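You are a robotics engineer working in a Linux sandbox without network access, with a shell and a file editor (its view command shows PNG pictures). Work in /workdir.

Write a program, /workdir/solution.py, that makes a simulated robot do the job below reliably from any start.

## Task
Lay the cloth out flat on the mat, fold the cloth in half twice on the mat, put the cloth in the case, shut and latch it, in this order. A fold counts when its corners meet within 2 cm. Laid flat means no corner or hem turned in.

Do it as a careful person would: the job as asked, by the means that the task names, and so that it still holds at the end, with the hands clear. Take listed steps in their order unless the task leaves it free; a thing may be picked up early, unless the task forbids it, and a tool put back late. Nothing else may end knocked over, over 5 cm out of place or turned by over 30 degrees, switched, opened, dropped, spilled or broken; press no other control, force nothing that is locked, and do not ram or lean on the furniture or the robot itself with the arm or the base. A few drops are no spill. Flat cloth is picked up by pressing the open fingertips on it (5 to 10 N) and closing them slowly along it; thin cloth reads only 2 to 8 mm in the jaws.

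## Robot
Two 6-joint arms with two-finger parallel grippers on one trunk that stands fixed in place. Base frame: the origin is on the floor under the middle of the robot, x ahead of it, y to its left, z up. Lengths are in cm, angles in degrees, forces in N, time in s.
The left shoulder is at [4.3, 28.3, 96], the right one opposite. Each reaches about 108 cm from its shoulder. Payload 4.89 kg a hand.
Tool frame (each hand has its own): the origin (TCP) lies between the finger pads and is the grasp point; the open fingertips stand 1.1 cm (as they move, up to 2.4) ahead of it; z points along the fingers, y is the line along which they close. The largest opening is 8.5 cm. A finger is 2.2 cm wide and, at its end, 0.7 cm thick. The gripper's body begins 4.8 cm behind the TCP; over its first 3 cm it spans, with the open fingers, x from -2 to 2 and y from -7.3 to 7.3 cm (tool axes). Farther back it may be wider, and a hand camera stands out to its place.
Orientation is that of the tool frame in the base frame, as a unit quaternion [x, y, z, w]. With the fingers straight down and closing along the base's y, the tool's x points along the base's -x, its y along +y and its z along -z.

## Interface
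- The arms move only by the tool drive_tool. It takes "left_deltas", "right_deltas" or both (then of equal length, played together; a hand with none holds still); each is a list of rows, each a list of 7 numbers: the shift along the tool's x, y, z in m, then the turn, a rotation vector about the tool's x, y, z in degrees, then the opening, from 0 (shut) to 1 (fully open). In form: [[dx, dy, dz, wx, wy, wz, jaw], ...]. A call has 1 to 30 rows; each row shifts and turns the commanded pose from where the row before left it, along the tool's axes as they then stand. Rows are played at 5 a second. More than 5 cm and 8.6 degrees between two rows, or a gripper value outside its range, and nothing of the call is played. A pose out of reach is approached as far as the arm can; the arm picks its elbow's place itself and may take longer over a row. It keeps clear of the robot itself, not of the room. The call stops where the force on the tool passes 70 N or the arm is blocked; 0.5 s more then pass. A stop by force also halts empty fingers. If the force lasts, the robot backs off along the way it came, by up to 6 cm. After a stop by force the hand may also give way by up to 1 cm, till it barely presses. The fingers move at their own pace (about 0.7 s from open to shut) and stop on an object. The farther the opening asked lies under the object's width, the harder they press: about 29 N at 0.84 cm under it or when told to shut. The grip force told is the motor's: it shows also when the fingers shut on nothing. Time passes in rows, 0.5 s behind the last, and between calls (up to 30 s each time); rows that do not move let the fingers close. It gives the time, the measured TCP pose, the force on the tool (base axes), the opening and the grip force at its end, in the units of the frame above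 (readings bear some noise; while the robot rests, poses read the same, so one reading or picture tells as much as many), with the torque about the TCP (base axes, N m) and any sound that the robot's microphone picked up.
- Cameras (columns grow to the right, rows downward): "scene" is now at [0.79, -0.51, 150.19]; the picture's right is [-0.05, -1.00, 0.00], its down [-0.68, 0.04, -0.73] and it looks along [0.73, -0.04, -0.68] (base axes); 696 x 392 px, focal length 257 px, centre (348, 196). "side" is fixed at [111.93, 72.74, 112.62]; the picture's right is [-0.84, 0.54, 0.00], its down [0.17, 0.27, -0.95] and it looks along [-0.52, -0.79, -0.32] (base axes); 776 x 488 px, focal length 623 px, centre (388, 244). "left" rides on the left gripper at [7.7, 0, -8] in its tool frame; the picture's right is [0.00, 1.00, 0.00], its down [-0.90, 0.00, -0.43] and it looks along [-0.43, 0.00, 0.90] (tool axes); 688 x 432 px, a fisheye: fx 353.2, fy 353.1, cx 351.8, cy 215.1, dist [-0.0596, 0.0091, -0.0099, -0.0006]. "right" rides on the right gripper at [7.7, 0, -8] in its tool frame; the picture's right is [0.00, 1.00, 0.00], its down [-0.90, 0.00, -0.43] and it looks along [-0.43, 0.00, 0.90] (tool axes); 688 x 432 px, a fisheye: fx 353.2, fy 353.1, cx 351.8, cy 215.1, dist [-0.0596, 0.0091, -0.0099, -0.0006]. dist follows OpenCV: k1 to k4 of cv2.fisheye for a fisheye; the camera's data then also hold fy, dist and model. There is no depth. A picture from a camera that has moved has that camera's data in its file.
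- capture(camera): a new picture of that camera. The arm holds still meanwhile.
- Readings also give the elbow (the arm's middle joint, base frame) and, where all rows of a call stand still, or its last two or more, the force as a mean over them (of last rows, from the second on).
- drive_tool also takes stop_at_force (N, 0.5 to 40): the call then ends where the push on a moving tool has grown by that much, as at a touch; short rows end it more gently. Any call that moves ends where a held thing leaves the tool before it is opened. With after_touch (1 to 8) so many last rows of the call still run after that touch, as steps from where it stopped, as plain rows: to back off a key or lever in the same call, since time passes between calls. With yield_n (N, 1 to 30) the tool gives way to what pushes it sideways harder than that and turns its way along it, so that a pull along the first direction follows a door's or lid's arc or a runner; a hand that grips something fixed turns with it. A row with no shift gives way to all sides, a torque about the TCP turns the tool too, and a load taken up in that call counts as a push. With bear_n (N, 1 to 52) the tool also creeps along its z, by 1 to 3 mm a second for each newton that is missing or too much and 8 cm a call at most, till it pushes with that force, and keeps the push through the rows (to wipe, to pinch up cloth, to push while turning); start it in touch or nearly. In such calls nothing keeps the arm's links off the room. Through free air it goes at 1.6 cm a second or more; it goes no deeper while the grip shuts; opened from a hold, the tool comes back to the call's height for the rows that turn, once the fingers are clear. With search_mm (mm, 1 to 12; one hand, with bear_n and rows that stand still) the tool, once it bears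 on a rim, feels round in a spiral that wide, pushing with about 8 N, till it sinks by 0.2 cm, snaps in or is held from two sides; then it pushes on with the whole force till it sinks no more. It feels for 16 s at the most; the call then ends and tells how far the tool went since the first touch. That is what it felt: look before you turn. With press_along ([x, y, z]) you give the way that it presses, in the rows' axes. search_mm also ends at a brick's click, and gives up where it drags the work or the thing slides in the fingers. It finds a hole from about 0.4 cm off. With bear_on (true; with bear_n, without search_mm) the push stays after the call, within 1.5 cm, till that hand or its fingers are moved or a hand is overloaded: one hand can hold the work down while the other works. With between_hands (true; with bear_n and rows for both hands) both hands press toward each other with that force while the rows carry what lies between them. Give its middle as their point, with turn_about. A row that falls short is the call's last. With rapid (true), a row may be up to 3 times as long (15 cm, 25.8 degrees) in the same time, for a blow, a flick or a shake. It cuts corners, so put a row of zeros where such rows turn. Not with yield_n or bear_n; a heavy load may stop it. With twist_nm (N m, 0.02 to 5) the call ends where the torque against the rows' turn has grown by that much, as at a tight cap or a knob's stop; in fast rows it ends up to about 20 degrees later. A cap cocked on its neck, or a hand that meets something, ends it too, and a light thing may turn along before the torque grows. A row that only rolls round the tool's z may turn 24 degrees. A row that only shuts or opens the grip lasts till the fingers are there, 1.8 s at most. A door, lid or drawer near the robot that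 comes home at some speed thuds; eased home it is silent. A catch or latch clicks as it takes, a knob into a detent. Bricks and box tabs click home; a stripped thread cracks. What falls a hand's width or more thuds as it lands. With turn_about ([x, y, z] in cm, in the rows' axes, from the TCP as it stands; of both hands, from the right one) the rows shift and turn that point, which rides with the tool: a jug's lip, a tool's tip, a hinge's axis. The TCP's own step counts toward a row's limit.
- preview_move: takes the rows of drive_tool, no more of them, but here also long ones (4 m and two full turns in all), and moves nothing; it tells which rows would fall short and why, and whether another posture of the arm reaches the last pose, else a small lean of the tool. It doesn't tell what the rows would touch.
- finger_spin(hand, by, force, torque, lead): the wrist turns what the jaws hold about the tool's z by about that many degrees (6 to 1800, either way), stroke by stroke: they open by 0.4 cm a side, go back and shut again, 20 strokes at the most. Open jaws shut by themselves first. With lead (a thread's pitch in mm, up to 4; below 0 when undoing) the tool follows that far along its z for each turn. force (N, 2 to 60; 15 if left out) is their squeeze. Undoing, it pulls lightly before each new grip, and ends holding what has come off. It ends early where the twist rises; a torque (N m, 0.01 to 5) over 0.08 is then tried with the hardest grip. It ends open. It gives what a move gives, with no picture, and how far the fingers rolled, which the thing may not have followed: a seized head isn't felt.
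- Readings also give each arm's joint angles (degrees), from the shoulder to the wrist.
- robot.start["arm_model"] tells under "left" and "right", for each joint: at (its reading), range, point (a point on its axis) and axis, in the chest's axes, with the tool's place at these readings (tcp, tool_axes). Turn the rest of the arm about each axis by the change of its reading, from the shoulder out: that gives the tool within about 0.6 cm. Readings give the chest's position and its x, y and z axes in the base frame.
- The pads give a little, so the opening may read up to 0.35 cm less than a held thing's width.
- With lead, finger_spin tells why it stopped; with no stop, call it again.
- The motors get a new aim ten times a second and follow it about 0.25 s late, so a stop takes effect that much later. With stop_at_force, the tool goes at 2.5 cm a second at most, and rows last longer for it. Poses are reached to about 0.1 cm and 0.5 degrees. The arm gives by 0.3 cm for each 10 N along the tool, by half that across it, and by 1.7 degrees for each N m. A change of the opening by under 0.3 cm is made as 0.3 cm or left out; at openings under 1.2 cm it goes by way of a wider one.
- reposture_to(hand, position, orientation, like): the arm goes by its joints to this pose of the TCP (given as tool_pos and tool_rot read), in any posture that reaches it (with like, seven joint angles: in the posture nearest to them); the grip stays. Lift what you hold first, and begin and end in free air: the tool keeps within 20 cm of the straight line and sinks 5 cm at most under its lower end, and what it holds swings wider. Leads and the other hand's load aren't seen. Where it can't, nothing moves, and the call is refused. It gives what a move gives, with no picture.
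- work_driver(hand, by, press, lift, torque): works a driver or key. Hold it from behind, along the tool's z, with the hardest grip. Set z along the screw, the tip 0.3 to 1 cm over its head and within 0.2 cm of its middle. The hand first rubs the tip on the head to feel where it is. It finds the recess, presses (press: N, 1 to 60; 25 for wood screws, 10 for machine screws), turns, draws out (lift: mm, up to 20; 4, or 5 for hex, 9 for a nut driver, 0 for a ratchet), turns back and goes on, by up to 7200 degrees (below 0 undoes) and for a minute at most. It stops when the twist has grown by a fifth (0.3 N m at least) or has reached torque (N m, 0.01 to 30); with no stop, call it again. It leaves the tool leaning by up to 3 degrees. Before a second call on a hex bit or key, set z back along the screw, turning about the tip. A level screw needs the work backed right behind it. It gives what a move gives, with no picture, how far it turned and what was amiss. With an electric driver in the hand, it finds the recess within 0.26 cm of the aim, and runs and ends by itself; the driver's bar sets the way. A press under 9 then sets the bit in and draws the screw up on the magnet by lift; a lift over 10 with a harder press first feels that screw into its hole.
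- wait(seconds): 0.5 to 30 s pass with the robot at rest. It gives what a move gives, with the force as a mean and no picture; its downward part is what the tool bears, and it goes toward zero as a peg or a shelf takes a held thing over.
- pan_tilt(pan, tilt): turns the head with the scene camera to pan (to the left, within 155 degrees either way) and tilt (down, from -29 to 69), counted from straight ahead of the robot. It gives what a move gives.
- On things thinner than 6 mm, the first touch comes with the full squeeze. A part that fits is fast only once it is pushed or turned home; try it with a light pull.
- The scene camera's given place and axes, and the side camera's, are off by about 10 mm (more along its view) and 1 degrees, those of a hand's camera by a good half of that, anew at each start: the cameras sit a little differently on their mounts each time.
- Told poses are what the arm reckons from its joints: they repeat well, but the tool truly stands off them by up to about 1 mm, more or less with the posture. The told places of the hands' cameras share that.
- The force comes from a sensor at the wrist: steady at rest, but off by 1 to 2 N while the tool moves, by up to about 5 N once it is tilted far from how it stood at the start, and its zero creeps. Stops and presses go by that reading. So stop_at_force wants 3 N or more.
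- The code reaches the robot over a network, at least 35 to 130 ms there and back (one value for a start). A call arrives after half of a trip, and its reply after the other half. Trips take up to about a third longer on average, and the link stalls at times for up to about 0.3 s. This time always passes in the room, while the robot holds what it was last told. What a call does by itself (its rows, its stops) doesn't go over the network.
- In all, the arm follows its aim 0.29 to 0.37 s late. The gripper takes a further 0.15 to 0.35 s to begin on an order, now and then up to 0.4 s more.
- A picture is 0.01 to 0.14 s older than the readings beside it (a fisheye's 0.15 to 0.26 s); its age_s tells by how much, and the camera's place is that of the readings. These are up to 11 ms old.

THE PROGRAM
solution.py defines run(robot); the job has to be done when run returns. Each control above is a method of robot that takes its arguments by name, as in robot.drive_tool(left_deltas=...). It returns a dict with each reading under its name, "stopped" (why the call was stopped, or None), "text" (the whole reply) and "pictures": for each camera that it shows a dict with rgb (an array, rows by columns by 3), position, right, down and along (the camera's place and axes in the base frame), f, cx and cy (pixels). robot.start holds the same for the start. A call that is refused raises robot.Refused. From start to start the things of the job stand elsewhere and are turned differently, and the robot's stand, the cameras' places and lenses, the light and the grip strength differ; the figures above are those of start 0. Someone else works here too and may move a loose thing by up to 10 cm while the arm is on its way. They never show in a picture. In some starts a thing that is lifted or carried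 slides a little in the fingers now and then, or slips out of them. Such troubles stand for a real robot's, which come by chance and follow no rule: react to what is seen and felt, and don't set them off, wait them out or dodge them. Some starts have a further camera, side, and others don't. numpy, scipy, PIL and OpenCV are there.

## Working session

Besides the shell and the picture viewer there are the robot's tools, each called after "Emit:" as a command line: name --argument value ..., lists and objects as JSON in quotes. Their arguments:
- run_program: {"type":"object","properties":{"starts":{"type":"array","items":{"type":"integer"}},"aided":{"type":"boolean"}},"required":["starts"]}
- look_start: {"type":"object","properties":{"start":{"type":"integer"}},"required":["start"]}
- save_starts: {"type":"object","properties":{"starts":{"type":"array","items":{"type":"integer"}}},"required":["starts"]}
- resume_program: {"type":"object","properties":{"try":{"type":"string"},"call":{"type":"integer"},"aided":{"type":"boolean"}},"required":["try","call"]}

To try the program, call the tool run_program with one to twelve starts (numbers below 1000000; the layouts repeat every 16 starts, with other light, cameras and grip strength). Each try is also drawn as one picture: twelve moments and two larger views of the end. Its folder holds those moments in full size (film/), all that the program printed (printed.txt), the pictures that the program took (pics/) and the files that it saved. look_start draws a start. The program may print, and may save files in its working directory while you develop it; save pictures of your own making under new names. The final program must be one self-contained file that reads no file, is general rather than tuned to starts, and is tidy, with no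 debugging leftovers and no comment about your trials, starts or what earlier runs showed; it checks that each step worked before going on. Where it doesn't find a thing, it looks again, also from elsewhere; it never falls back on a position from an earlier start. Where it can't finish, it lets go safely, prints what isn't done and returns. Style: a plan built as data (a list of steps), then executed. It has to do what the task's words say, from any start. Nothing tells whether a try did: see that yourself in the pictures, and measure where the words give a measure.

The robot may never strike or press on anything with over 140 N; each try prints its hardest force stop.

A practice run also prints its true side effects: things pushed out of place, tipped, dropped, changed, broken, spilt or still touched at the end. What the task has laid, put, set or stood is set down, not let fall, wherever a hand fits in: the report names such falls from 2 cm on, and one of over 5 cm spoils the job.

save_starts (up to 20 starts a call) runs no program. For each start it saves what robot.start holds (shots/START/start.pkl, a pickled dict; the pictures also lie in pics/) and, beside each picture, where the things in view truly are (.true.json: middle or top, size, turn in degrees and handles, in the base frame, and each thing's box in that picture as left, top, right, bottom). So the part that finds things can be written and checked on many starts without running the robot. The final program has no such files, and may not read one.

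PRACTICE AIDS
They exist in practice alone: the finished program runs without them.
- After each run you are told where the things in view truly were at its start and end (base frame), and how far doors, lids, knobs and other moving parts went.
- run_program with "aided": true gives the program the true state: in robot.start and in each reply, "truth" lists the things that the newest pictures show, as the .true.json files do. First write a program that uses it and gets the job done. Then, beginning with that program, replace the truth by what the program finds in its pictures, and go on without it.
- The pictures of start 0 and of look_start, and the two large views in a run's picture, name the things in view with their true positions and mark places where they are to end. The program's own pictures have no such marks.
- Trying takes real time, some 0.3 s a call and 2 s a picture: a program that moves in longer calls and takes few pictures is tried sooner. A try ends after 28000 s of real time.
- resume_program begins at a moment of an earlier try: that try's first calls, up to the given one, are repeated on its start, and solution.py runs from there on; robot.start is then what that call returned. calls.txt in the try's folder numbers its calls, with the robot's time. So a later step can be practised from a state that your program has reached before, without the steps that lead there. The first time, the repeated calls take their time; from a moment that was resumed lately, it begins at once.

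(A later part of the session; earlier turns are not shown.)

Emit:
run_program --starts '[112,113,114,115,116,117,119,120,122,123,124,127]' --aided true

```text
start 112: the program ran to its end; ended at 1104 s after 530 calls; force stops 0; side effects: lc cloth is still touched; picture: runs/104_start112/film.png
truly, at the start (base frame, cm): cloth middle [77.1, 34.0, 75.6], its own corners [[87.3, 34.7, 74.1], [80.0, 28.3, 74.1], [67.6, 35.0, 74.1], [73.2, 43.3, 74.1]], 30% lying open; mat top [81.0, 0.0, 74.2], turned -90.0 degrees; case top [83.3, -41.7, 74.4], turned 172.0 degrees; case latch middle [84.8, -30.5, 78.4], turned to 75.0 degrees (shut 0.0, open 75.0); case middle [83.4, -41.3, 76.9], turned 172.0 degrees; case lid middle [81.6, -54.8, 88.7], turned to 112.0 degrees (shut 0.0, open 112.0)
truly, at the end (base frame, cm): cloth middle [62.9, 2.7, 92.1], its own corners [[61.8, -11.3, 99.7], [65.3, -8.7, 80.1], [63.4, 17.1, 79.8], [61.2, 7.8, 100.4]], 12% lying open; mat top [81.0, 0.0, 74.2], turned -90.0 degrees; case top [76.2, -44.8, 74.4], turned -180.0 degrees; case latch middle [76.1, -33.5, 78.4], turned to 75.0 degrees (shut 0.0, open 75.0)
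truly, parts that move: case latch turns from 0 (shut) to 75 (open) degrees: 75 at the start, 75 to 75 on the way, 75 at the end; case lid turns from 0 (shut) to 112 (open) degrees: 112 at the start, 112 to 112 on the way, 112 at the end
Setback in 'lay the cloth out flat': the fingers did not get hold of the hem.
time up

start 113: the program ran to its end; ended at 1104 s after 531 calls; force stops 0; side effects: lc cloth is still touched; picture: runs/104_start113/film.png
truly, at the start (base frame, cm): cloth middle [73.9, 31.2, 75.7], its own corners [[82.5, 33.7, 74.1], [77.1, 25.7, 74.1], [64.4, 30.8, 74.1], [77.0, 33.0, 77.4]], 25% lying open; mat top [81.0, 0.0, 74.2], turned -90.0 degrees; case top [75.8, -33.0, 74.4], turned 7.0 degrees; case lid middle [74.2, -19.9, 88.7], turned to 112.0 degrees (shut 0.0, open 112.0); case middle [75.9, -33.4, 76.9], turned 7.0 degrees; case latch middle [77.2, -44.2, 78.4], turned to 75.0 degrees (shut 0.0, open 75.0)
truly, at the end (base frame, cm): cloth middle [75.7, 21.1, 75.4], its own corners [[74.2, 30.1, 74.1], [76.9, 25.6, 74.6], [80.8, 4.6, 74.3], [73.5, 12.5, 74.3]], 41% lying open; mat top [81.0, 0.0, 74.2], turned -90.0 degrees; case top [75.7, -45.0, 74.4], turned 179.0 degrees; case latch middle [75.8, -33.6, 78.4], turned to 75.0 degrees (shut 0.0, open 75.0)
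truly, parts that move: case lid turns from 0 (shut) to 112 (open) degrees: 112 at the start, 112 to 112 on the way, 112 at the end; case latch turns from 0 (shut) to 75 (open) degrees: 75 at the start, 75 to 75 on the way, 75 at the end
Setback in 'lay the cloth out flat': the cloth slipped out of the fingers.
Setback in 'lay the cloth out flat': the fingers did not get hold of the hem.
time up

start 114: the program ran to its end; ended at 1102 s after 508 calls; force stops 0; side effects: none; picture: runs/104_start114/film.png
truly, at the start (base frame, cm): cloth middle [73.5, 21.9, 75.6], its own corners [[80.3, 26.1, 74.1], [75.7, 18.3, 74.1], [64.1, 17.6, 74.1], [77.9, 20.1, 75.5]], 25% lying open; mat top [81.0, -10.0, 74.2], turned -90.0 degrees; case lid middle [72.5, -26.1, 88.9], turned to 112.0 degrees (shut 0.0, open 112.0); case middle [85.2, -30.9, 77.1], turned 68.0 degrees; case latch middle [95.3, -34.9, 78.5], turned to 75.0 degrees (shut 0.0, open 75.0)
truly, at the end (base frame, cm): cloth middle [61.9, 14.0, 74.2], its own corners [[69.6, 8.2, 74.1], [69.3, 8.5, 74.2], [69.1, 8.1, 74.8], [68.8, 9.6, 74.6]], 25% lying open; mat top [81.0, -10.0, 74.2], turned -90.0 degrees; case top [76.0, -55.1, 74.4], turned 180.0 degrees
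truly, parts that move: case lid turns from 0 (shut) to 112 (open) degrees: 112 at the start, 112 to 112 on the way, 112 at the end; case latch turns from 0 (shut) to 75 (open) degrees: 75 at the start, 75 to 75 on the way, 75 at the end
time up

start 115: the program ran to its end; ended at 1102 s after 521 calls; force stops 0; side effects: lc cloth is still touched; picture: runs/104_start115/film.png
truly, at the start (base frame, cm): cloth middle [74.4, 31.6, 76.1], its own corners [[80.6, 36.8, 74.7], [79.5, 27.3, 74.1], [65.2, 19.8, 74.1], [75.7, 40.2, 74.1]], 32% lying open; mat top [81.0, 0.0, 74.2], turned -90.0 degrees; case top [85.6, -29.1, 74.5], turned 127.0 degrees; case lid middle [74.8, -37.1, 88.6], turned to 112.0 degrees (shut 0.0, open 112.0); case middle [85.9, -28.9, 77.0], turned 127.0 degrees; case latch middle [94.6, -22.4, 78.6], turned to 75.0 degrees (shut 0.0, open 75.0)
truly, at the end (base frame, cm): cloth middle [52.7, -4.5, 82.0], its own corners [[53.8, -10.4, 96.0], [53.8, -10.8, 95.9], [53.9, -10.9, 68.4], [53.4, -10.4, 68.5]], 6% lying open; mat top [81.0, 0.0, 74.2], turned -90.0 degrees; case top [76.0, -44.8, 74.4], turned 180.0 degrees; case latch middle [76.0, -33.5, 78.4], turned to 75.0 degrees (shut 0.0, open 75.0)
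truly, parts that move: case lid turns from 0 (shut) to 112 (open) degrees: 112 at the start, 112 to 112 on the way, 112 at the end; case latch turns from 0 (shut) to 75 (open) degrees: 75 at the start, 75 to 75 on the way, 75 at the end
Setback in 'fold the cloth again': the corners do not meet on the mat.
Setback in 'lay the cloth out flat': a hand did not get through (stopped in row 14 (left hand): the held thing left the tool; the commanded pose is now the measured one).
time up

start 116: the program ran to its end; ended at 1103 s after 508 calls; force stops 0; side effects: none; picture: runs/104_start116/film.png
truly, at the start (base frame, cm): cloth middle [83.0, 31.4, 76.2], its own corners [[91.4, 34.3, 74.1], [85.6, 25.7, 74.1], [73.8, 33.6, 74.1], [87.7, 32.7, 74.2]], 25% lying open; mat top [81.0, 0.0, 74.2], turned -90.0 degrees; case top [87.0, -20.8, 74.6], turned 162.0 degrees; case lid middle [82.9, -33.5, 88.6], turned to 112.0 degrees (shut 0.0, open 112.0); case middle [87.1, -20.4, 77.1], turned 162.0 degrees; case latch middle [90.6, -10.1, 78.7], turned to 75.0 degrees (shut 0.0, open 75.0)
truly, at the end (base frame, cm): cloth middle [79.8, 0.2, 74.3], its own corners [[93.5, 13.7, 74.8], [92.5, -12.6, 76.3], [65.8, -12.4, 75.5], [65.8, 13.8, 74.3]], 98% lying open; mat top [81.0, 0.0, 74.2], turned -90.0 degrees; case top [75.6, -42.9, 74.4], turned 180.0 degrees; case latch middle [75.6, -31.6, 78.4], turned to 75.0 degrees (shut 0.0, open 75.0); case middle [75.6, -42.5, 76.9], turned 180.0 degrees
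truly, parts that move: case lid turns from 0 (shut) to 112 (open) degrees: 112 at the start, 112 to 112 on the way, 112 at the end; case latch turns from 0 (shut) to 75 (open) degrees: 75 at the start, 75 to 75 on the way, 75 at the end
time up

start 117: the program ran to its end; ended at 1101 s after 510 calls; force stops 0; side effects: none; picture: runs/104_start117/film.png
truly, at the start (base frame, cm): cloth middle [83.2, 34.0, 75.6], its own corners [[90.8, 39.0, 74.1], [88.7, 31.2, 74.1], [74.1, 25.0, 74.1], [86.0, 38.8, 79.0]], 30% lying open; mat top [86.0, 0.0, 74.2], turned -90.0 degrees; case top [76.9, -27.3, 74.5], turned 7.0 degrees; case lid middle [75.2, -14.4, 88.9], turned to 112.0 degrees (shut 0.0, open 112.0); case middle [77.0, -27.8, 77.0], turned 7.0 degrees; case latch middle [78.4, -38.6, 78.4], turned to 75.0 degrees (shut 0.0, open 75.0)
truly, at the end (base frame, cm): cloth middle [88.5, -0.8, 74.8], its own corners [[80.0, -14.5, 74.3], [95.6, -10.3, 74.6], [101.3, 9.8, 74.7], [74.7, 10.8, 74.3]], 68% lying open; mat top [86.0, 0.0, 74.2], turned -90.0 degrees; case top [81.1, -45.1, 74.4], turned -180.0 degrees; case latch middle [81.0, -33.8, 78.4], turned to 75.0 degrees (shut 0.0, open 75.0)
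truly, parts that move: case lid turns from 0 (shut) to 112 (open) degrees: 112 at the start, 112 to 112 on the way, 112 at the end; case latch turns from 0 (shut) to 75 (open) degrees: 75 at the start, 75 to 75 on the way, 75 at the end
Setback in 'put the cloth in the case': the cloth has come unfolded in the case.
time up

start 119: the program ran to its end; ended at 1103 s after 490 calls; force stops 1, the hardest at 71 N; side effects: none; picture: runs/104_start119/film.png
truly, at the start (base frame, cm): cloth middle [82.1, 11.6, 75.6], its own corners [[91.9, 13.5, 74.1], [85.8, 6.4, 74.1], [71.3, 10.8, 74.1], [83.2, 19.0, 76.7]], 27% lying open; mat top [81.0, -20.0, 74.2], turned -90.0 degrees; case top [74.4, -42.7, 74.5], turned -4.0 degrees; case lid middle [75.3, -29.7, 89.0], turned to 112.0 degrees (shut 0.0, open 112.0); case middle [74.4, -43.2, 77.0], turned -4.0 degrees; case latch middle [73.7, -54.0, 78.4], turned to 75.0 degrees (shut 0.0, open 75.0)
truly, at the end (base frame, cm): cloth middle [86.5, -8.4, 75.4], its own corners [[89.6, 4.7, 75.9], [72.0, -5.5, 74.4], [86.1, -3.3, 75.0], [89.8, -15.9, 75.0]], 30% lying open; mat top [81.0, -20.0, 74.2], turned -90.0 degrees; case top [76.0, -65.0, 74.4], turned -180.0 degrees; case latch middle [76.0, -53.7, 78.4], turned to 75.0 degrees (shut 0.0, open 75.0)
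truly, parts that move: case lid turns from 0 (shut) to 112 (open) degrees: 112 at the start, 112 to 112 on the way, 112 at the end; case latch turns from 0 (shut) to 75 (open) degrees: 75 at the start, 75 to 75 on the way, 75 at the end
Setback in 'lay the cloth out flat': the cloth slipped out of the fingers.
Setback in 'fold the cloth again': a hand did not get through (stopped in row 23 (left hand): the force on the tool passed its limit at 71 N (the readings are from after the stop); the commanded pose is now the measured one).
While letting go: a hand did not get through (stopped in row 7 (left hand): the held thing left the tool; the commanded pose is now the measured one).
Setback in 'lay the cloth out flat': the cloth is out of the left hand's reach.
Setback in 'lay the cloth out flat': the cloth is out of the left hand's reach.
time up

start 120: the program ran to its end; ended at 1100 s after 516 calls; force stops 0; side effects: lc cloth is still touched; picture: runs/104_start120/film.png
truly, at the start (base frame, cm): cloth middle [77.4, 27.5, 76.2], its own corners [[83.9, 32.8, 74.1], [81.8, 24.0, 74.1], [68.4, 17.9, 75.0], [79.1, 25.1, 77.7]], 27% lying open; mat top [81.0, -5.0, 74.2], turned -90.0 degrees; case top [80.8, -37.5, 74.4], turned 84.0 degrees; case lid middle [67.7, -36.2, 88.7], turned to 112.0 degrees (shut 0.0, open 112.0)
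truly, at the end (base frame, cm): cloth middle [67.9, 0.4, 74.7], its own corners [[56.7, -13.0, 77.3], [56.3, 13.3, 77.4], [75.0, 14.7, 75.9], [67.7, -10.1, 74.6]], 71% lying open; mat top [81.0, -5.0, 74.2], turned -90.0 degrees; case latch middle [76.0, -38.7, 78.4], turned to 75.0 degrees (shut 0.0, open 75.0); case middle [76.0, -49.6, 76.9], turned 180.0 degrees
truly, parts that move: case lid turns from 0 (shut) to 112 (open) degrees: 112 at the start, 112 to 112 on the way, 112 at the end; case latch turns from 0 (shut) to 75 (open) degrees: 75 at the start, 75 to 75 on the way, 75 at the end
Setback in 'lay the cloth out flat': the cloth is no longer where it was.
time up

start 122: the program ran to its end; ended at 1103 s after 483 calls; force stops 0; side effects: lc cloth is still touched; picture: runs/104_start122/film.png
truly, at the start (base frame, cm): cloth middle [83.7, 31.1, 75.6], its own corners [[92.5, 33.9, 74.1], [86.7, 26.6, 74.1], [75.5, 31.5, 74.1], [88.8, 34.6, 78.2]], 25% lying open; mat top [86.0, -5.0, 74.2], turned -90.0 degrees; case top [84.8, -29.1, 74.5], turned -41.0 degrees; case latch middle [77.4, -37.7, 78.4], turned to 75.0 degrees (shut 0.0, open 75.0); case lid middle [93.4, -19.3, 88.9], turned to 112.0 degrees (shut 0.0, open 112.0); case middle [84.5, -29.5, 77.0], turned -41.0 degrees
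truly, at the end (base frame, cm): cloth middle [75.3, -0.2, 74.3], its own corners [[89.1, 13.2, 74.2], [61.8, 13.3, 74.7], [61.5, -13.3, 74.2], [88.7, -13.5, 74.8]], 98% lying open; mat top [86.0, -5.0, 74.2], turned -90.0 degrees; case latch middle [81.3, -38.3, 78.4], turned to 75.0 degrees (shut 0.0, open 75.0); case middle [81.3, -49.2, 76.9], turned -180.0 degrees
truly, parts that move: case latch turns from 0 (shut) to 75 (open) degrees: 75 at the start, 75 to 75 on the way, 75 at the end; case lid turns from 0 (shut) to 112 (open) degrees: 112 at the start, 112 to 112 on the way, 112 at the end
Setback in 'lay the cloth out flat': the cloth is no longer where it was.
Setback in 'lay the cloth out flat': the cloth is no longer where it was.
time up

start 123: the program ran to its end; ended at 1102 s after 536 calls; force stops 0; side effects: lc cloth is still touched; picture: runs/104_start123/film.png
truly, at the start (base frame, cm): cloth middle [75.0, 27.9, 76.1], its own corners [[82.7, 29.2, 74.1], [76.8, 21.7, 74.1], [63.8, 25.1, 74.1], [79.9, 31.3, 76.6]], 25% lying open; mat top [81.0, -10.0, 74.2], turned -90.0 degrees; case top [81.8, -32.0, 74.5], turned -122.0 degrees; case latch middle [72.2, -26.1, 78.6], turned to 75.0 degrees (shut 0.0, open 75.0); case middle [81.4, -31.8, 77.0], turned -122.0 degrees
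truly, at the end (base frame, cm): cloth middle [62.3, 9.8, 90.9], its own corners [[59.4, 6.6, 77.3], [58.4, 13.5, 90.1], [63.0, 14.2, 100.1], [59.5, 12.1, 84.1]], 15% lying open; mat top [81.0, -10.0, 74.2], turned -90.0 degrees; case top [75.9, -54.9, 74.4], turned 180.0 degrees; case latch middle [76.0, -43.6, 78.4], turned to 75.0 degrees (shut 0.0, open 75.0)
truly, parts that move: case latch turns from 0 (shut) to 75 (open) degrees: 75 at the start, 75 to 75 on the way, 75 at the end; case lid turns from 0 (shut) to 112 (open) degrees: 112 at the start, 112 to 112 on the way, 112 at the end
Setback in 'fold the cloth once': the fingers did not take the cloth by its very middle.
time up

start 124: the program ran to its end; ended at 1100 s after 520 calls; force stops 1, the hardest at 70 N; side effects: lc cloth is still touched; picture: runs/104_start124/film.png
truly, at the start (base frame, cm): cloth middle [78.6, 44.6, 75.5], its own corners [[86.8, 51.6, 74.1], [85.9, 42.9, 74.1], [70.4, 36.5, 74.1], [73.7, 42.1, 76.8]], 34% lying open; mat top [81.0, 10.0, 74.2], turned -90.0 degrees; case top [74.2, -32.3, 74.4], turned 1.0 degrees; case lid middle [74.1, -19.1, 88.7], turned to 112.0 degrees (shut 0.0, open 112.0); case middle [74.2, -32.7, 76.9], turned 1.0 degrees
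truly, at the end (base frame, cm): cloth middle [63.0, 6.5, 92.1], its own corners [[62.4, 18.3, 77.4], [61.2, -3.3, 80.4], [62.2, -7.2, 102.6], [61.6, 14.4, 100.0]], 11% lying open; mat top [81.0, 10.0, 74.2], turned -90.0 degrees; case top [76.1, -34.8, 74.4], turned -180.0 degrees; case latch middle [76.1, -23.5, 78.4], turned to 75.0 degrees (shut 0.0, open 75.0); case middle [76.1, -34.4, 76.9], turned -180.0 degrees
truly, parts that move: case lid turns from 0 (shut) to 112 (open) degrees: 112 at the start, 112 to 112 on the way, 112 at the end; case latch turns from 0 (shut) to 75 (open) degrees: 75 at the start, 75 to 75 on the way, 75 at the end
Setback in 'lay the cloth out flat': a hand did not get through (stopped in row 6 (left hand): the force on the tool passed its limit at 70 N (the readings are from after the stop); the commanded pose is now the measured one).
Setback in 'fold the cloth once': the fingers did not take the cloth by its very middle.
Setback in 'fold the cloth again': the corners do not meet on the mat.
time up

start 127: the program ran to its end; ended at 1101 s after 568 calls; force stops 0; side effects: none; picture: runs/104_start127/film.png
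truly, at the start (base frame, cm): cloth middle [77.6, 24.7, 75.8], its own corners [[86.8, 28.7, 75.1], [82.0, 20.3, 74.1], [68.1, 23.5, 74.1], [77.4, 31.8, 77.8]], 26% lying open; mat top [81.0, -10.0, 74.2], turned -90.0 degrees; case top [80.7, -30.2, 74.6], turned 136.0 degrees; case lid middle [71.5, -39.8, 88.7], turned to 112.0 degrees (shut 0.0, open 112.0); case middle [81.0, -29.9, 77.1], turned 136.0 degrees; case latch middle [88.6, -22.2, 78.6], turned to 75.0 degrees (shut 0.0, open 75.0)
truly, at the end (base frame, cm): cloth middle [78.1, -0.2, 76.4], its own corners [[74.9, 4.6, 75.2], [69.4, 0.3, 74.3], [82.2, -4.8, 74.3], [84.9, 0.0, 74.3]], 24% lying open; mat top [81.0, -10.0, 74.2], turned -90.0 degrees; case top [75.9, -54.9, 74.4], turned 180.0 degrees
truly, parts that move: case lid turns from 0 (shut) to 112 (open) degrees: 112 at the start, 112 to 112 on the way, 112 at the end; case latch turns from 0 (shut) to 75 (open) degrees: 75 at the start, 75 to 75 on the way, 75 at the end
Setback in 'lay the cloth out flat': the cloth is no longer where it was.
time up
```

```bash
cd /workdir; python3 /tmp/an11.py 104 | cut -c1-220; cat /tmp/an5.py; python3 /tmp/an5.py 104 | cut -c1-700
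```

```text
104/112 oh [2.8 2.9] [0.2, 0.23] est 1.53 oh2 [1.8] est2 1.41
      released H [ 0.2  0.0] F [ 0.7 -0.2]
      laid     H [-0.4  0.1] F [-0.1 -0.2] H-F [-0.1  0.8] max 1.0
      towed    H [-0.6  0.0] F [-0.2  0.1] H-F [-0.2  0.5] max 0.9
      stowed   H [-0.8  0.1] F [-0.4  0.2] H-F [ 0.4  0.2] max 1.2
104/113 oh [2.29 2.89] [0.24, 0.24] est 1.23 oh2 [2.21] est2 1.79
      released H [ 0.0 -0.3] F [ 0.2  0.1]
      laid     H [-0.2 -0.2] F [ 0.2 -0.2] H-F [ 0.0  0.8] max 1.0
      towed    H [-1.0 -0.5] F [ 0.4  0.1] H-F [-0.7  0.4] max 1.4
      stowed   H [-0.7 -0.2] F [-0.4  0.4] H-F [ 0.5 -0.5] max 1.2
104/114 oh [2.6 2.7] [0.2, 0.2] est 1.09 oh2 None est2 None
      released H [-0.5  0.1] F [ 0.1  0.2]
      laid     H [-1.1  0.1] F [ 0.4 -0.2] H-F [-0.2  0.2] max 1.2
      towed    H [-1.5 -0.3] F [ 0.3  0.3] H-F [-0.5 -0.5] max 1.7
104/115 oh [2.2 3. ] [0.21, 0.21] est 2.56 oh2 None est2 None
      released H [ 0.8  0.6] F [ 1.1  0.2]
      laid     H [-0.1  1.0] F [-0.6 -0.1] H-F [-0.4  0.5] max 1.2
104/116 oh [2.29 2.6 ] [0.2, 0.2] est 1.28 oh2 [1.91] est2 1.06
      released H [ 0.3  0.2] F [ 0.4 -0.4]
      laid     H [-0.2  0.1] F [ 0.2 -0.5] H-F [-0.3  0.9] max 1.4
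      towed    H [-0.2  0.1] F [ 0.2 -0.3] H-F [-0.5  0.8] max 1.3
      stowed   H [ 0.1 -0.2] F [-0.9 -0.2] H-F [ 0.4  0.0] max 0.9
104/117 oh [2.8 2. ] [0.19, 0.19] est 1.84 oh2 [3.09] est2 None
      released H [ 0.0  0.2] F [-0.4  0.0]
      laid     H [-0.8  0.2] F [ 0.5  0.0] H-F [-0.8  0.6] max 1.6
      towed    H [-1.2 -0.2] F [ 0.5  0.3] H-F [-1.2 -0.2] max 2.2
      stowed   H [-0.7  0.2] F [-1.3  3.0] H-F [-0.3 -1.1] max 3.3
104/120 oh [2.8 2.8] [0.22, 0.22] est 1.45 oh2 [1.6] est2 1.28
      released H [ 0.4  0.7] F [ 0.5  0.1]
      laid     H [-0.1  0.5] F [ 0.0 -0.1] H-F [-0.4  0.3] max 0.7
      towed    H [-0.2  0.4] F [-0.1  0.0] H-F [-0.4  0.3] max 0.8
      stowed   H [ 0.0  0.1] F [-0.7  0.4] H-F [ 0.4 -0.4] max 0.9
104/123 oh [2.9 3.2] [0.19, 0.26] est 0.83 oh2 [1.9] est2 1.66
      released H [ 0.1  0.4] F [ 0.3  0.7]
      laid     H [ 0.0  0.2] F [-0.1  0.1] H-F [-0.2  0.1] max 0.4
      towed    H [-0.2 -0.1] F [-0.1  0.2] H-F [-0.4 -0.8] max 1.1
      stowed   H [ 0.0  0.0] F [-0.4  0.2] H-F [ 0.5 -1.3] max 1.6
104/124 oh [2.4 2.9] [0.2, 0.2] est 2.09 oh2 None est2 None
      released H [ 0.6  0.0] F [ 0.9  0.2]
      laid     H [-0.4  0.8] F [-0.2  0.1] H-F [-0.1  0.4] max 1.1
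104/127 oh [3.4 4.1] [0.26, 0.19] est 1.36 oh2 [2.31] est2 1.16
      released H [ 1.0  0.8] F [ 0.2  0.4]
      laid     H [-0.4 -0.2] F [ 0.7 -0.1] H-F [ 0.8 -0.2] max 2.7
      towed    H [-0.7 -0.5] F [ 0.6  0.1] H-F [ 0.5 -0.3] max 2.5
      stowed   H [-0.4  0.1] F [ 0.0  0.1] H-F [ 0.9 -0.1] max 1.4
import re,sys,glob,numpy as np
from ast import literal_eval as L
tot=[]
for d in sorted(sum((glob.glob('runs/'+a+'_*') for a in sys.argv[1:]),[])):
    out=[];K=None;dr=[];turn=0
    for l in open(d+'/log.txt'):
        m=re.search(r'TRUE cloth look (\[\[.*?\]\]).*open ([\d.]+)',l)
        if m: K=np.array(L(m[1])); out.append('<%s>'%m[2])
        m=re.search(r'TURN (\S+)',l)
        if m: turn=int(m[1])
        m=re.search(r"GRIP \[\('(\w+)', 0, ([\d.]+), array\(\[ *([-\d.]+) *, *([-\d.]+) *\]\), ([\d.]+)",l)
        if m:
            g=np.array([float(m[3]),float(m[4])]); dg=np.linalg.norm(K[:,:2]-g,axis=1); kg=dg.argmin()
            out.append('%s%d/%d:%s'%(m[1][0],kg,turn,m[5][1:])+('*' if float(m[5])<0.14 else '')+('(%.0f)'%dg.min() if dg.min()>4.5 else ''))
            tot.append((kg%2,dg.min(),float(m[5]),abs(turn)))
        m=re.search(r'\[\d+ (\d+)s\] (STEP|TROUBLE|LENGTH|STRETCHED|FACE|VARIANT|CHOOSE) (.*)',l)
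        if m:
            k=m[2]; 
            if k=='STEP': out.append('\n   @%s %s:'%(m[1],m[3])) if any(w in m[3] for w in('cloth',)) else None
            elif k=='TROUBLE': out.append('!!%s!!'%m[3][:45])
            elif k=='FACE': out.append('FACE'+m[3][:m[3].index(']')+1])
            elif k=='CHOOSE': out.append('|')
            else: out.append(k[0]+m[3].split()[0] if k!='VARIANT' else m[3])
        if 'flat?' in l: out.append('f?')
    print(d[-2:],' '.join(out))
tot=np.array(tot)
for k in range(2):
  for t in (0,45):
    s=tot[(tot[:,0]==k)&(tot[:,1]<4.5)&(tot[:,3]==t)]; print('parity',k,'turn',t,len(s),'miss',(s[:,2]<0.14).sum(),'thick',(s[:,2]>0.3).sum())
12 
   @123 lay the cloth out flat: <0.30> f? | l3/45:.2 <0.47> L32.2 r1/45:.23 S34.2 <0.35> l0/45:.2 S18.5 <0.66> f? | !!the fingers did not get hold of the hem!! 
   @369 lay the cloth out flat: <0.59> f? | l1/45:.23 <0.44> L29.6 r3/45:.2 S27.7 <0.37> l2/45:.23 S19.2 <0.77> f? | FACE[0.2, 0.2] S23.9 <1.00> f? 
   @565 fold the cloth once: l2/45:.23(13) 
   @626 fold the cloth again: FACE[0.2, 0.23] <0.27> 
   @679 put the cloth in the case: r2/45:.2(18) FACE[0.23] 
   @774 lay the cloth out flat: <0.27> f? | r2/45:.2(8) <0.25> f? | l2/45:.36 l3/0:.76(5) l2/-45:.2 <0.31> L26.4 r0/45:.2 S24.1 <0.40> l1/45:.2 S19.9 <0.33> f? | l2/45:.23 <0.33> L28.3 r0/45:.23 S29.7 <0.47> l1/45:.26
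13 
   @124 lay the cloth out flat: <0.25> f? | l2/45:.24 <0.31> L22.0 l0/45:.16 <0.36> L27.5 r3/45:.88 r3/0:.0* r3/-45:.2 S25.9 <0.44> !!the cloth slipped out of the fingers!! 
   @322 lay the cloth out flat: <0.44> f? | l2/45:.2 <0.32> L26.0 r0/45:.2 S28.2 <0.39> l1/45:.24 S19.8 <0.66> f? | !!the fingers did not get hold of the hem!! 
   @565 lay the cloth out flat: <0.54> f? | l1/45:.2 <0.41> L25.8 r3/45:.2 S25.3 <0.39> l2/45:.28 l2/0:.24 S19.5 <0.66> f? | FACE[0.16, 0.16] S23.7 <1.00> f? 
   @797 fold the cloth once: l2/0:.24(14) 
   @858 fold the cloth again: FACE[0.24, 0.24] <0.27> 
   @909 put the cloth in the case: r1/0:.2(18) FACE[0.24] 
   @1005 lay the cloth out flat: <0.27> f? | r3/0:.2(8) <0.26> f? | l0/45:.28 <0.41> L25.2
14 
   @132 lay the cloth out flat: <0.25> f? | l2/45:.31 l2/0:.27(5) <0.26> L25.5 r0/45:.35 r1/0:.0* r1/-45:.0* r1/45:.16 S26.0 <0.44> l1/45:.12* l3/0:.0* l3/-45:.2 S23.8 <0.29> f? | l2/45:.16 <0.35> L29.1 r0/45:.31 r0/0:.31 r0/-45:.16 S29.2 <0.35> <0.39> f? | l1/45:.16 <0.42> L29.5 r3/45:.23 S30.7 <0.51> l2/45:.0* l2/0:.23 S21.5 <0.53> f? | l1/45:.23 <0.34> L29.3 r3/45:.2 S31.1 <0.44> l2/45:.0* l2/0:.16 S18.5 <0.86> f? | FACE[0.16, 0.16] S24.5 <0.99> f? 
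   @940 fold the cloth once: l0/0:.23(14) 
   @999 fold the cloth again: FACE[0.2, 0.2] <0.27> 
   @1051 put the cloth in the case: r3/0:.23(17)
15 
   @127 lay the cloth out flat: <0.32> f? | l2/45:.21 <0.49> L31.0 r0/45:.21 S27.7 <0.37> l1/45:.16 S17.1 <0.82> f? | FACE[0.16, 0.16] S24.2 <1.00> f? 
   @359 fold the cloth once: l1/45:.21(14) 
   @420 fold the cloth again: FACE[0.21, 0.21] <0.27> !!the corners do not meet on the mat!! 
   @481 lay the cloth out flat: f? | l1/45:.29(11) l1/0:.16(12) <0.37> L27.2 r2/45:.21 !!a hand did not get through (stopped in row 14!! 
   @578 lay the cloth out flat: <0.23> f? | l0/45:.28 <0.30> L21.9 l2/45:.23 <0.29> L24.9 r0/45:.21 S29.9 <0.42> l1/45:.23 S16.3 <0.72> f? | FACE[0.16, 0.16] S24.3 <0.97> f? | FACE[0.16, 0.16] S25.0 <1.00> f? | FACE[0.16, 0.16] S25.1 <1.00> f? | FACE[0.16, 0.16] S25.0 <1.00> f? 
   @1010 fold the cloth once: l2/45:.21(14) 
   @1071 fold the cloth again: FACE[0.21, 0.21]
16 
   @130 lay the cloth out flat: <0.25> f? | l2/45:.2 <0.47> L32.0 r0/45:.2 S35.0 <0.46> l3/45:.24 S21.1 <0.77> f? | FACE[0.15, 0.15] S24.2 <0.98> f? | <1.00> f? | FACE[0.15, 0.15] S24.6 <1.00> f? 
   @430 fold the cloth once: l1/45:.2(13) 
   @494 fold the cloth again: FACE[0.2, 0.2] <0.27> 
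   @547 put the cloth in the case: r1/45:.15(18) FACE[0.24] 
   @642 lay the cloth out flat: <0.27> f? | r1/45:.2(8) <0.26> f? | l1/45:.2 <0.45> L30.4 r3/45:.2 S31.5 <0.47> l0/45:.0* l0/0:.2 S17.5 <0.53> f? | l3/45:.2 <0.29> L27.6 r0/45:.2 S24.9 <0.53> l0/45:.53 l0/0:.2 S17.5 <0.63> f? | FACE[0.15, 0.2] S24.2 <0.98> f? |
17 
   @129 lay the cloth out flat: <0.30> f? | l2/45:.19 <0.42> L24.0 r0/45:.19 S25.5 <0.38> l1/45:.15 S14.8 <0.61> f? | FACE[0.15, 0.15] S17.6 <0.99> f? | <1.00> f? 
   @385 fold the cloth once: l2/45:.25(14) 
   @447 fold the cloth again: FACE[0.19, 0.19] <0.27> 
   @500 put the cloth in the case: r1/45:.19(17) FACE[0.28] !!the cloth has come unfolded in the case!! 
   @598 lay the cloth out flat: <0.28> f? | r1/45:.15(7) <0.27> f? | l2/45:.19 <0.35> L30.6 r0/45:.19 S30.5 <0.46> l1/45:.0* l1/0:.0* l1/-45:.19 S22.8 <0.39> f? | l3/45:.15 <0.26> L16.6 l0/45:.28(6) <0.40> L20.9 l3/45:.25 <0.44> L28.8 r1/45:.15 S31.4 <0.47> l0/45:.47 l0/0:.28 l0/-45:.25 S20.8
19 
   @130 lay the cloth out flat: <0.27> f? | l2/45:.2 <0.27> L17.3 l1/45:.28 <0.34> L22.8 l2/45:.24 <0.40> L27.6 r1/45:.16 S28.9 <0.55> l2/45:.2 S21.6 !!the cloth slipped out of the fingers!! 
   @381 lay the cloth out flat: <0.25> f? | l0/45:.2 <0.44> L31.2 r2/45:.24 S30.9 <0.41> l3/45:.32 l3/0:.2 S18.6 <0.57> f? | l0/45:.24 <0.38> L31.3 r2/45:.16 S35.1 <0.48> l1/45:.2 S20.4 <0.73> f? | FACE[0.16, 0.16] S24.6 <1.00> f? 
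   @744 fold the cloth once: l3/45:.2(14) 
   @802 fold the cloth again: FACE[0.2, 0.2] !!a hand did not get through (stopped in row 23!! 
   @856 lay the cloth out flat: <0.26> f? | l3/45:.24(7) <0.31> L18.3 l1/45:.24 <0.41> L27.5 r3/45:.16 S26.8 <0.39> l0/45:.0* l0/0:.16 S20.6 <0.30> f? | !!the cloth is out of the left hand's reach!! 
   @1077 lay the cloth out flat: <0.30> f? | !!the cloth is out of the left hand's reach!! 
   @1092 lay the cloth out flat: <0.30> f? |
20 
   @122 lay the cloth out flat: <0.27> f? | l2/45:.22 <0.37> L28.8 r0/45:.18 S30.7 <0.51> l3/45:.52 l3/0:.0* l3/-45:.18 S24.8 <0.85> f? | FACE[0.15, 0.15] S24.9 <1.00> f? 
   @392 fold the cloth once: l3/-45:.18(14) 
   @452 fold the cloth again: FACE[0.22, 0.22] <0.27> 
   @504 put the cloth in the case: r1/-45:.18(18) FACE[0.22] 
   @594 lay the cloth out flat: <0.27> f? | r1/-45:.18(9) <0.25> f? | l3/45:.07 l3/0:.78(6) l3/-45:.59(7) <0.28> L16.1 l1/45:.22 <0.35> L27.4 r3/45:.18 S33.8 <0.47> l2/45:.18 S20.3 <0.83> f? | !!the cloth is no longer where it was!! 
   @900 lay the cloth out flat: <0.82> f? | l1/45:.18 <0.37> L27.1 r3/45:.18(5) S27.5 <0.49> l2/45:.48 l2/0:.18 S22.1 <0.72> f? | FACE[0.18, 0.15]
22 
   @130 lay the cloth out flat: <0.25> f? | l2/45:.29 <0.44> L28.6 r0/45:.21 S29.8 <0.52> l3/45:.36 l3/0:.16 S22.6 <0.77> f? | !!the cloth is no longer where it was!! 
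   @341 lay the cloth out flat: <0.83> f? | l1/45:.21 <0.31> L24.7 r0/45:.36 r0/0:.29 S24.5 <0.42> l2/45:.16 S23.3 <0.42> f? | l1/45:.21 <0.40> L27.2 r3/45:.16 S30.5 <0.40> l2/45:.21 S16.0 <0.66> f? | FACE[0.16, 0.16] S18.3 <0.88> f? | !!the cloth is no longer where it was!! 
   @766 lay the cloth out flat: <0.83> f? | l0/45:.21 <0.38> L25.5 r2/45:.21 S25.0 <0.43> l3/45:.29 l1/0:.16 S19.9 <0.55> f? | l1/45:.23 <0.48> L30.3 r3/45:.21 S30.8 <0.41> l2/45:.23 S19.8 <0.75> f? |
23 
   @123 lay the cloth out flat: <0.25> f? | l2/45:.19 <0.51> L28.8 r0/45:.16 S29.3 <0.51> l3/45:.0* l1/0:.13* l1/-45:.26 S23.0 <0.60> f? | FACE[0.26, 0.16] S21.2 <0.95> f? | FACE[0.16, 0.16] S24.8 <0.99> f? 
   @440 fold the cloth once: l1/-45:.19(14) !!the fingers did not take the cloth by its ver!! 
   @492 lay the cloth out flat: <0.89> f? | FACE[0.16, 0.19] S24.3 <1.00> f? 
   @570 fold the cloth once: l2/-45:.19(14) 
   @630 fold the cloth again: FACE[0.19, 0.26] <0.27> 
   @683 put the cloth in the case: r0/-45:.35(18) FACE[0.26] 
   @780 lay the cloth out flat: <0.28> f? | r0/-45:.19(8) <0.25> f? | l2/45:.29 <0.30> L24.6 r3/45:.32 r3/0:.29 S23.9 <0.35> <0.36> f? | l0/45:.16(8) <0.46> L25.8 r1/45:.19 S28.8 <0.40> l1/45:.29 l1/0:.32 l2/-45:.19 S25.2
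24 
   @125 lay the cloth out flat: <0.34> f? | l3/45:.29 <0.38> L27.2 r0/45:.2 S27.4 <0.40> <0.42> f? | l1/45:.24 <0.26> L23.8 r3/45:.0* r0/0:.15 S26.1 !!a hand did not get through (stopped in row 6 !! 
   @342 lay the cloth out flat: <0.26> f? | l2/45:.2 <0.38> L30.5 r2/45:.2 S29.8 <0.56> l3/45:.15 S20.7 <0.84> f? | FACE[0.15, 0.15] S24.3 <1.00> f? 
   @555 fold the cloth once: l0/45:.2(14) !!the fingers did not take the cloth by its ver!! 
   @596 lay the cloth out flat: <0.86> f? | FACE[0.15, 0.15] S24.4 <1.00> f? 
   @672 fold the cloth once: l0/45:.2(14) 
   @732 fold the cloth again: FACE[0.2, 0.2] <0.27> !!the corners do not meet on the mat!! 
   @791 lay the cloth out flat: f? | l0/45:.97(10) l0/0:.04*(11) l0/-45:.2(12) <0.35> L26.6 r1/45:.0* r1/0:.2 S26.9 <0.35> l1/45:.24 S17.1 <0.46> f? | l0/45:.15 <0.41> L28.1 r2/45:.2 S28.5 <0.47> l3/45:.24 S20.4
27 
   @123 lay the cloth out flat: <0.26> f? | l2/45:.19 <0.32> L24.1 r0/45:.19 S20.9 <0.47> l1/45:.19 S14.9 <0.58> f? | FACE[0.16, 0.16] S18.9 <0.76> f? | FACE[0.16, 0.9] FACE[0.16, 0.26] S16.0 <0.79> f? | FACE[0.16, 0.16] S19.2 <0.81> f? | FACE[0.16, 0.16] S16.9 <0.81> f? | !!the cloth is no longer where it was!! 
   @589 lay the cloth out flat: <0.72> f? | l0/45:.19 <0.43> L31.5 r2/45:.16 S34.1 <0.60> l3/45:.19 S22.8 <0.82> f? | FACE[0.16, 0.16] S24.8 <0.99> f? | <0.99> f? | FACE[0.16, 0.16] S24.9 <1.00> f? 
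   @857 fold the cloth once: l3/45:.26(14) 
   @917 fold the cloth again: FACE[0.26, 0.19] <0.26> 
   @968 put the cloth in the case: r0/45:.19(17) FACE[0.26] 
   @1057 lay the cloth out flat: <0.27> f? | r0/45:.16(8)
parity 0 turn 0 11 miss 0 thick 1
parity 0 turn 45 70 miss 4 thick 8
parity 1 turn 0 12 miss 6 thick 1
parity 1 turn 45 64 miss 6 thick 6
```

```bash
cd /workdir; for s in 119 124; do echo == $s; grep -n -B8 -A4 "passed its limit" runs/104_start$s/log.txt | cut -c1-260 | head -30; done
```

```text
== 119
459-[366 824s]   drive  l [  57.7   18.7   74.5 -100.2   63.9  -19.7] w0.20 F[ 0.3 -3.4  3.9] | r [57.8  9.2 74.5 99.7 63.3 19.4] w0.20 F[ 0.1 -0.5  3.9]  
460-[366 824s] FACE [0.2, 0.2] [array([57.73, 18.67, 74.54]), array([57.8 ,  9.24, 74.53])]
461-[366 824s] TRUE cloth face [[82.8, 7.8, 74.2], [55.6, 8.6, 75.5], [55.4, 7.5, 75.6], [82.2, 7.6, 74.2]] top 75.6 d01,12,23,30,02,13=[27.2  1.1 26.8  0.6 27.4 26.7] open 0.51
462-[367 825s]   drive  l [ 58.2  18.7  76.5 -99.3  62.6 -18.9] w0.20 F[-1.2 -3.7 -2.6] | r [ 58.1   9.3  76.4 100.   62.7  19.2] w0.20 F[-1.4 -0.5 -1.5]  
463-[368 829s]   drive  l [ 68.6  -9.5 102.6 -90.2   0.1 -15.4] w0.20 F[-1.   0.3 -1.3] | r [ 68.6 -18.7 102.6  90.1  -0.2  15.6] w0.20 F[-0.9  0.2 -0.8]  
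464-[369 833s]   drive  l [ 53.2  -9.3  93.7 -87.8 -14.6 -15.9] w0.20 F[-1.1  0.8 -0.6] | r [ 53.3 -18.7  93.6  87.8 -14.5  15.6] w0.20 F[-0.3 -0.2 -0.5]  
465-[370 833s]   saved d054_photo
466-[370 833s] TRUE cloth hanging [[52.6, -20.1, 68.5], [53.9, -19.3, 96.0], [54.0, -20.4, 96.0], [53.2, -19.6, 68.5]] top 96.0 d01,12,23,30,02,13=[27.5  1.1 27.5  0.8 27.5 27.5] open 0.06
467:[371 838s]   drive  l [ 87.5 -10.3  77.3 -89.9   7.6 -15.2] w0.16 F[-20.   -0.3  -4. ] | r [ 90.6 -18.7  79.1  90.4  -2.2  15.4] w0.16 F[-2.2  1.  -1. ] stopped in row 23 (left hand): the force on the tool passed its limit at 71 N (the reading 
468:[371 838s] TROUBLE a hand did not get through (stopped in row 23 (left hand): the force on the tool passed its limit at 71 N (the readings are from after the stop); the commanded pose is now the measured one)
469-[372 840s]   drive  l [ 87.5 -10.2  98.4 -89.7  17.9 -20.7] w0.00 F[-1.1 -0.4 -1.7] | r [ 90.6 -18.8  98.7  90.6   4.4  17.5] w0.16 F[-0.2 -0.2 -1. ] stopped in row 7 (left hand): the held thing left the tool; the commanded pose is now the  
470-[372 840s] RELEASE a hand did not get through (stopped in row 7 (left hand): the held thing left the tool; the commanded pose is now the measured one)
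471-[373 846s]   drive  l [ 50.   46.9 109.2   0.1   0.    0. ] w0.00 F[-0.3  0.4 -0.2] | r [ 90.6 -18.8  98.7  90.6   4.3  17.6] w0.16 F[-0.7 -0.6 -0.7]  
472-[374 850s]   drive  l [ 50.   46.9 109.2   0.1  -0.    0.1] w0.00 F[-0.3  0.4 -0.3] | r [85.  -8.  78.2 90.5  2.2  8.9] w0.16 F[-0.4  0.1 -0.2]  
== 124
168-[153 308s] GRIP [('right', 0, 4.3, array([76. , 15.2]), 0.15, True)]
169-[154 312s]   drive  l [ 62.2  16.1  98.3 -89.8  -0.2  -1.2] w0.24 F[-0.2 -0.7  0.4] | r [62.3 -4.  98.2 90.2 -0.   1.3] w0.15 F[1.  1.3 0.6]  
170-[155 315s]   drive {'stop_at_force': 3.0} l [ 62.2  19.1  98.3 -89.8  -0.2  -1.3] w0.24 F[-0.3 -2.8  0. ] | r [62.3 -7.  98.3 90.2 -0.   1.5] w0.15 F[0.6 2.8 0.3] stopped in row 15 (left hand): the force on the tool changed by as much as was asked; the  
171-[155 315s] STRETCHED 26.1 0.24 0.15
172-[156 315s]   saved d012_photo
173-[157 322s]   drive  l [ 87.9  18.7  75.7 -90.3   0.2  -0. ] w0.24 F[-0.1 -1.9  0.8] | r [87.8 -6.9 75.7 89.8  0.   0. ] w0.15 F[ 0.9  2.2 -0.3]  
174-[158 324s]   drive  l [ 87.9  18.7  75.7 -90.3   0.2  -0. ] w3.04 F[-0.2 -1.6 -0.1] | r [87.8 -6.9 75.7 89.8  0.2 -0. ] w0.15 F[1. 2. 0.]  
175-[159 325s]   drive  l [ 87.8  18.7  82.7 -90.4   0.1  -0.1] w3.04 F[ 0.  -3.1 -1.3] | r [87.8 -6.9 75.7 89.8  0.1  0.1] w0.15 F[1.3 3.  0.8]  
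176:[160 327s]   drive  l [ 87.5  18.1  93.5 -91.8   1.   -1.3] w8.51 F[0.2 0.2 0.3] | r [88.  -6.1 76.6 89.8  0.6  1.1] w0.20 F[0.6 1.  0.3] stopped in row 6 (left hand): the force on the tool passed its limit at 70 N (the readings 
177:[160 327s] TROUBLE a hand did not get through (stopped in row 6 (left hand): the force on the tool passed its limit at 70 N (the readings are from after the stop); the commanded pose is now the measured one)
178-[161 332s]   drive  l [ 49.8  46.7 109.    0.3   0.5  -0.2] w8.51 F[ 0.8 -1.  -1.1] | r [88.  -6.1 76.5 89.8  0.7  1.3] w0.20 F[1.7 0.6 0.7]  
179-[162 337s]   drive  l [ 49.8  46.7 109.    0.2   0.3  -0.1] w8.51 F[ 0.3 -1.3 -0.5] | r [84.9  6.  78.2 90.   4.5  3.4] w0.15 F[1.4 0.7 0.2]  
180-[163 338s]   drive  l [ 49.8  46.7 109.    0.2   0.3  -0.1] w8.51 F[ 0.4 -1.2 -0.6] | r [84.9  6.  78.1 90.   4.5  3.4] w2.97 F[1.3 0.8 0. ]  
181-[164 340s]   drive  l [ 49.8  46.7 109.    0.2   0.3  -0.1] w8.51 F[ 0.6 -1.1 -0.5] | r [84.9  6.  85.1 89.8  5.8  3.8] w2.99 F[ 1.   0.2 -0.1]  
```

```bash
cd /workdir; for s in 112 113 120 122 127; do echo == $s; grep -v "  view\|drive\|landed" runs/104_start$s/log.txt | grep -B14 "TROUBLE the fingers did not get hold of the hem\|TROUBLE the cloth is no longer" | cut -c1-200; done
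```

```text
== 112
[151 302s] TRUE cloth at brink [[72.0, 8.2, 74.7], [73.1, -12.1, 78.0], [60.5, -7.2, 74.1], [57.2, 10.4, 70.8]] top 78.0 d01,12,23,30,02,13=[20.6 14.1 18.2 15.5 19.2 28.5] open 0.59
[151 302s] places [ 7.66 -7.12] [ 8.2  -6.92] [3.9 3.3] brink [58.17  0.04]
[160 317s]   saved d014_brink
[160 317s]   saved d015_brink
[160 317s] TRUE cloth at brink [[72.0, 8.2, 74.5], [73.1, -12.1, 77.9], [60.7, -7.3, 74.1], [57.2, 10.4, 70.9]] top 77.9 d01,12,23,30,02,13=[20.6 13.8 18.3 15.4 19.2 28.4] open 0.59
[160 317s] places [ 8.2  -6.92] [ 8.25 -6.31] [3.9 3.7] brink [58.17  0.04]
[169 332s]   saved d016_brink
[169 332s]   saved d017_brink
[169 332s] TRUE cloth at brink [[72.1, 8.2, 74.5], [73.1, -12.1, 78.0], [60.8, -7.4, 74.1], [57.4, 10.5, 70.9]] top 78.0 d01,12,23,30,02,13=[20.6 13.7 18.5 15.3 19.3 28.4] open 0.59
[169 332s] places [ 8.25 -6.31] [ 8.4  -5.91] [3.8 3.7] brink [58.17  0.04]
[178 347s]   saved d018_brink
[178 347s]   saved d019_brink
[178 347s] TRUE cloth at brink [[72.1, 8.2, 74.5], [73.1, -12.1, 77.9], [59.8, -7.6, 74.1], [57.4, 10.5, 71.0]] top 77.9 d01,12,23,30,02,13=[20.6 14.5 18.5 15.3 20.  28.4] open 0.59
[178 347s] places [ 8.4  -5.91] [ 8.35 -7.11] [3.7 3. ] brink [58.17  0.04]
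[183 359s] TROUBLE the fingers did not get hold of the hem
== 113
[237 498s] TRUE cloth at brink [[65.9, -10.3, 76.3], [77.7, 3.3, 78.2], [57.2, 9.8, 70.5], [58.0, -9.6, 71.5]] top 78.2 d01,12,23,30,02,13=[18.1 22.8 19.4  9.3 22.7 24.5] open 0.54
[237 498s] places [ 7.71 -9.61] [ 7.66 -9.43] [4.39 5.51] brink [58.18  0.2 ]
[246 513s]   saved d024_brink
[246 513s]   saved d025_brink
[246 513s] TRUE cloth at brink [[66.0, -10.3, 76.3], [77.7, 3.3, 78.2], [57.3, 9.9, 70.6], [57.7, -9.6, 71.7]] top 78.2 d01,12,23,30,02,13=[18.  22.7 19.5  9.5 22.7 24.7] open 0.55
[246 513s] places [ 7.66 -9.43] [ 7.71 -9.46] [4.39 5.41] brink [58.18  0.2 ]
[255 528s]   saved d026_brink
[255 528s]   saved d027_brink
[255 528s] TRUE cloth at brink [[65.9, -10.3, 76.3], [77.7, 3.3, 78.1], [57.2, 9.9, 70.6], [57.9, -9.8, 71.5]] top 78.1 d01,12,23,30,02,13=[18.1 22.8 19.7  9.3 22.7 24.6] open 0.55
[255 528s] places [ 7.71 -9.46] [ 7.77 -9.88] [4.39 5.3 ] brink [58.18  0.2 ]
[264 543s]   saved d028_brink
[264 543s]   saved d029_brink
[264 543s] TRUE cloth at brink [[65.9, -10.2, 76.2], [77.8, 3.3, 78.1], [57.4, 9.6, 70.5], [58.0, -10.3, 72.4]] top 78.1 d01,12,23,30,02,13=[18.1 22.7 20.   8.8 22.3 24.7] open 0.55
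[264 543s] places [ 7.77 -9.88] [  7.52 -11.7 ] [4.19 3.29] brink [58.18  0.2 ]
[269 555s] TROUBLE the fingers did not get hold of the hem
== 120
[396 825s] area 365
[396 825s]   saved d061_look
[400 833s]   saved d062_close
[400 833s] TURN 45
[404 844s] GRIP [('left', 0, 4.3, array([74.1, -1.2]), 0.18, True)]
[406 850s] STRETCHED 20.3 0.18 0.18
[407 850s]   saved d063_photo
[417 870s] TRUE cloth look [[86.3, 11.4, 74.3], [70.2, 16.6, 74.1], [70.0, -10.5, 74.3], [90.4, -11.2, 75.2]] top 76.9 d01,12,23,30,02,13=[16.9 27.1 20.4 23.  27.3 34.4] open 0.83
[417 870s] area 638
[417 870s]   saved d064_look
[417 870s] flat? [22.36 27.09 24.61 27.06] [37.48 34.09] gaps [0.36 1.29 0.48 0.06] hem 1.17 over 4.0
[417 870s] hem? [ 70.02  16.5   70.21 -10.66] 27.2 bulge 0.3
[417 870s] CHOOSE ['fetched', 'opened'] 0.84 True 0
[426 888s]   saved d065_brink
[426 888s] TROUBLE the cloth is no longer where it was
== 122
[120 254s] GRIP [('left', 0, 4.3, array([78.2,  1.3]), 0.36, True)]
[126 264s]   saved d008_close
[126 264s] TURN 0
[130 281s] GRIP [('left', 0, 4.3, array([78.2,  1.9]), 0.16, True)]
[132 288s] STRETCHED 22.6 0.16 0.21
[133 288s]   saved d009_photo
[143 309s] TRUE cloth look [[94.2, -12.2, 74.4], [92.8, 12.9, 74.3], [78.4, 17.8, 74.1], [73.8, -8.9, 74.5]] top 77.1 d01,12,23,30,02,13=[25.1 15.2 27.1 20.7 33.9 28.9] open 0.77
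[143 309s] area 582
[143 309s]   saved d010_look
[143 309s] flat? [19.87 25.33 24.63 27.88] [37.   31.89] gaps [1.33 1.04 0.62 0.69] hem 1.02 over 5.4
[143 309s] hem? [77.71 17.86 73.28 -8.78] 27.0 bulge 0.9
[143 309s] CHOOSE ['opened'] 0.8 True 0
[152 329s]   saved d011_brink
[152 329s]   saved d012_brink
[152 329s] TROUBLE the cloth is no longer where it was
--
[313 702s] places [14.73 -2.73] [14.72 -2.93] [2.11 2.6 ] brink [63.2  -5.16]
[316 708s]   saved d037_photo
[316 708s] TRUE cloth brushed [[61.5, -11.4, 74.3], [64.3, 12.2, 74.1], [77.1, 5.6, 75.0], [77.6, -12.3, 74.9]] top 76.1 d01,12,23,30,02,13=[23.8 14.4 17.9 16.1 23.1 27.9] open 0.66
[317 710s] FACE [0.16, 0.16] [array([62.67,  9.48, 74.4 ]), array([62.71, -8.04, 74.22])]
[317 710s] TRUE cloth face [[61.4, -11.4, 74.4], [63.6, 14.1, 75.6], [76.8, 5.7, 75.0], [77.7, -12.2, 74.9]] top 76.2 d01,12,23,30,02,13=[25.6 15.7 17.9 16.3 23.  29.8] open 0.68
[320 717s] STRETCHED 18.3 0.16 0.16
[321 717s]   saved d038_photo
[329 734s] TRUE cloth look [[97.2, -12.6, 74.3], [97.3, 8.0, 75.4], [71.7, 9.8, 74.4], [69.8, -10.5, 74.8]] top 76.0 d01,12,23,30,02,13=[20.6 25.7 20.4 27.5 33.9 33.1] open 0.88
[329 734s] area 662
[329 734s]   saved d039_look
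[329 734s] flat? [27.53 23.5  27.59 23.95] [36.29 36.44] gaps [0.36 0.06 0.27 0.23] hem 0.37 over 0.9
[329 734s] hem? [ 71.86  13.27  69.79 -10.48] 23.8 bulge 0.3
[329 734s] CHOOSE ['opened', 'opened', 'away'] 0.91 True 0
[338 753s]   saved d040_brink
[338 753s] TROUBLE the cloth is no longer where it was
== 127
[283 535s]   saved d042_photo
[283 535s] TRUE cloth brushed [[59.6, -8.7, 74.0], [55.9, 10.5, 74.9], [83.0, 10.2, 74.1], [82.8, -9.0, 74.3]] top 76.0 d01,12,23,30,02,13=[19.6 27.1 19.2 23.2 30.1 33.2] open 0.79
[284 537s] FACE [0.16, 0.16] [array([57.57,  8.2 , 74.53]), array([57.53, -7.63, 74.4 ])]
[284 537s] TRUE cloth face [[59.7, -8.2, 74.1], [55.5, 10.4, 75.3], [82.7, 10.5, 74.1], [82.7, -9.1, 74.4]] top 75.7 d01,12,23,30,02,13=[19.1 27.2 19.6 23.  29.6 33.5] open 0.79
[287 543s] STRETCHED 16.9 0.16 0.16
[288 543s]   saved d043_photo
[296 560s] TRUE cloth look [[87.9, -6.1, 76.1], [93.7, 10.6, 74.1], [66.1, 10.6, 74.4], [65.6, -9.5, 74.3]] top 77.6 d01,12,23,30,02,13=[17.8 27.6 20.1 22.6 27.5 34.5] open 0.81
[296 560s] area 632
[296 560s]   saved d044_look
[296 560s] flat? [28.38 22.13 26.3  23.99] [34.2 37.2] gaps [0.5  0.94 0.65 0.1 ] hem 0.69 over 3.6
[296 560s] hem? [ 66.13  11.03  65.87 -12.84] 23.9 bulge 0.4
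[296 560s] CHOOSE ['opened', 'away', 'away', 'away', 'away'] 0.87 True 0
[305 577s]   saved d045_brink
[305 577s]   saved d046_brink
[305 577s] TROUBLE the cloth is no longer where it was
```

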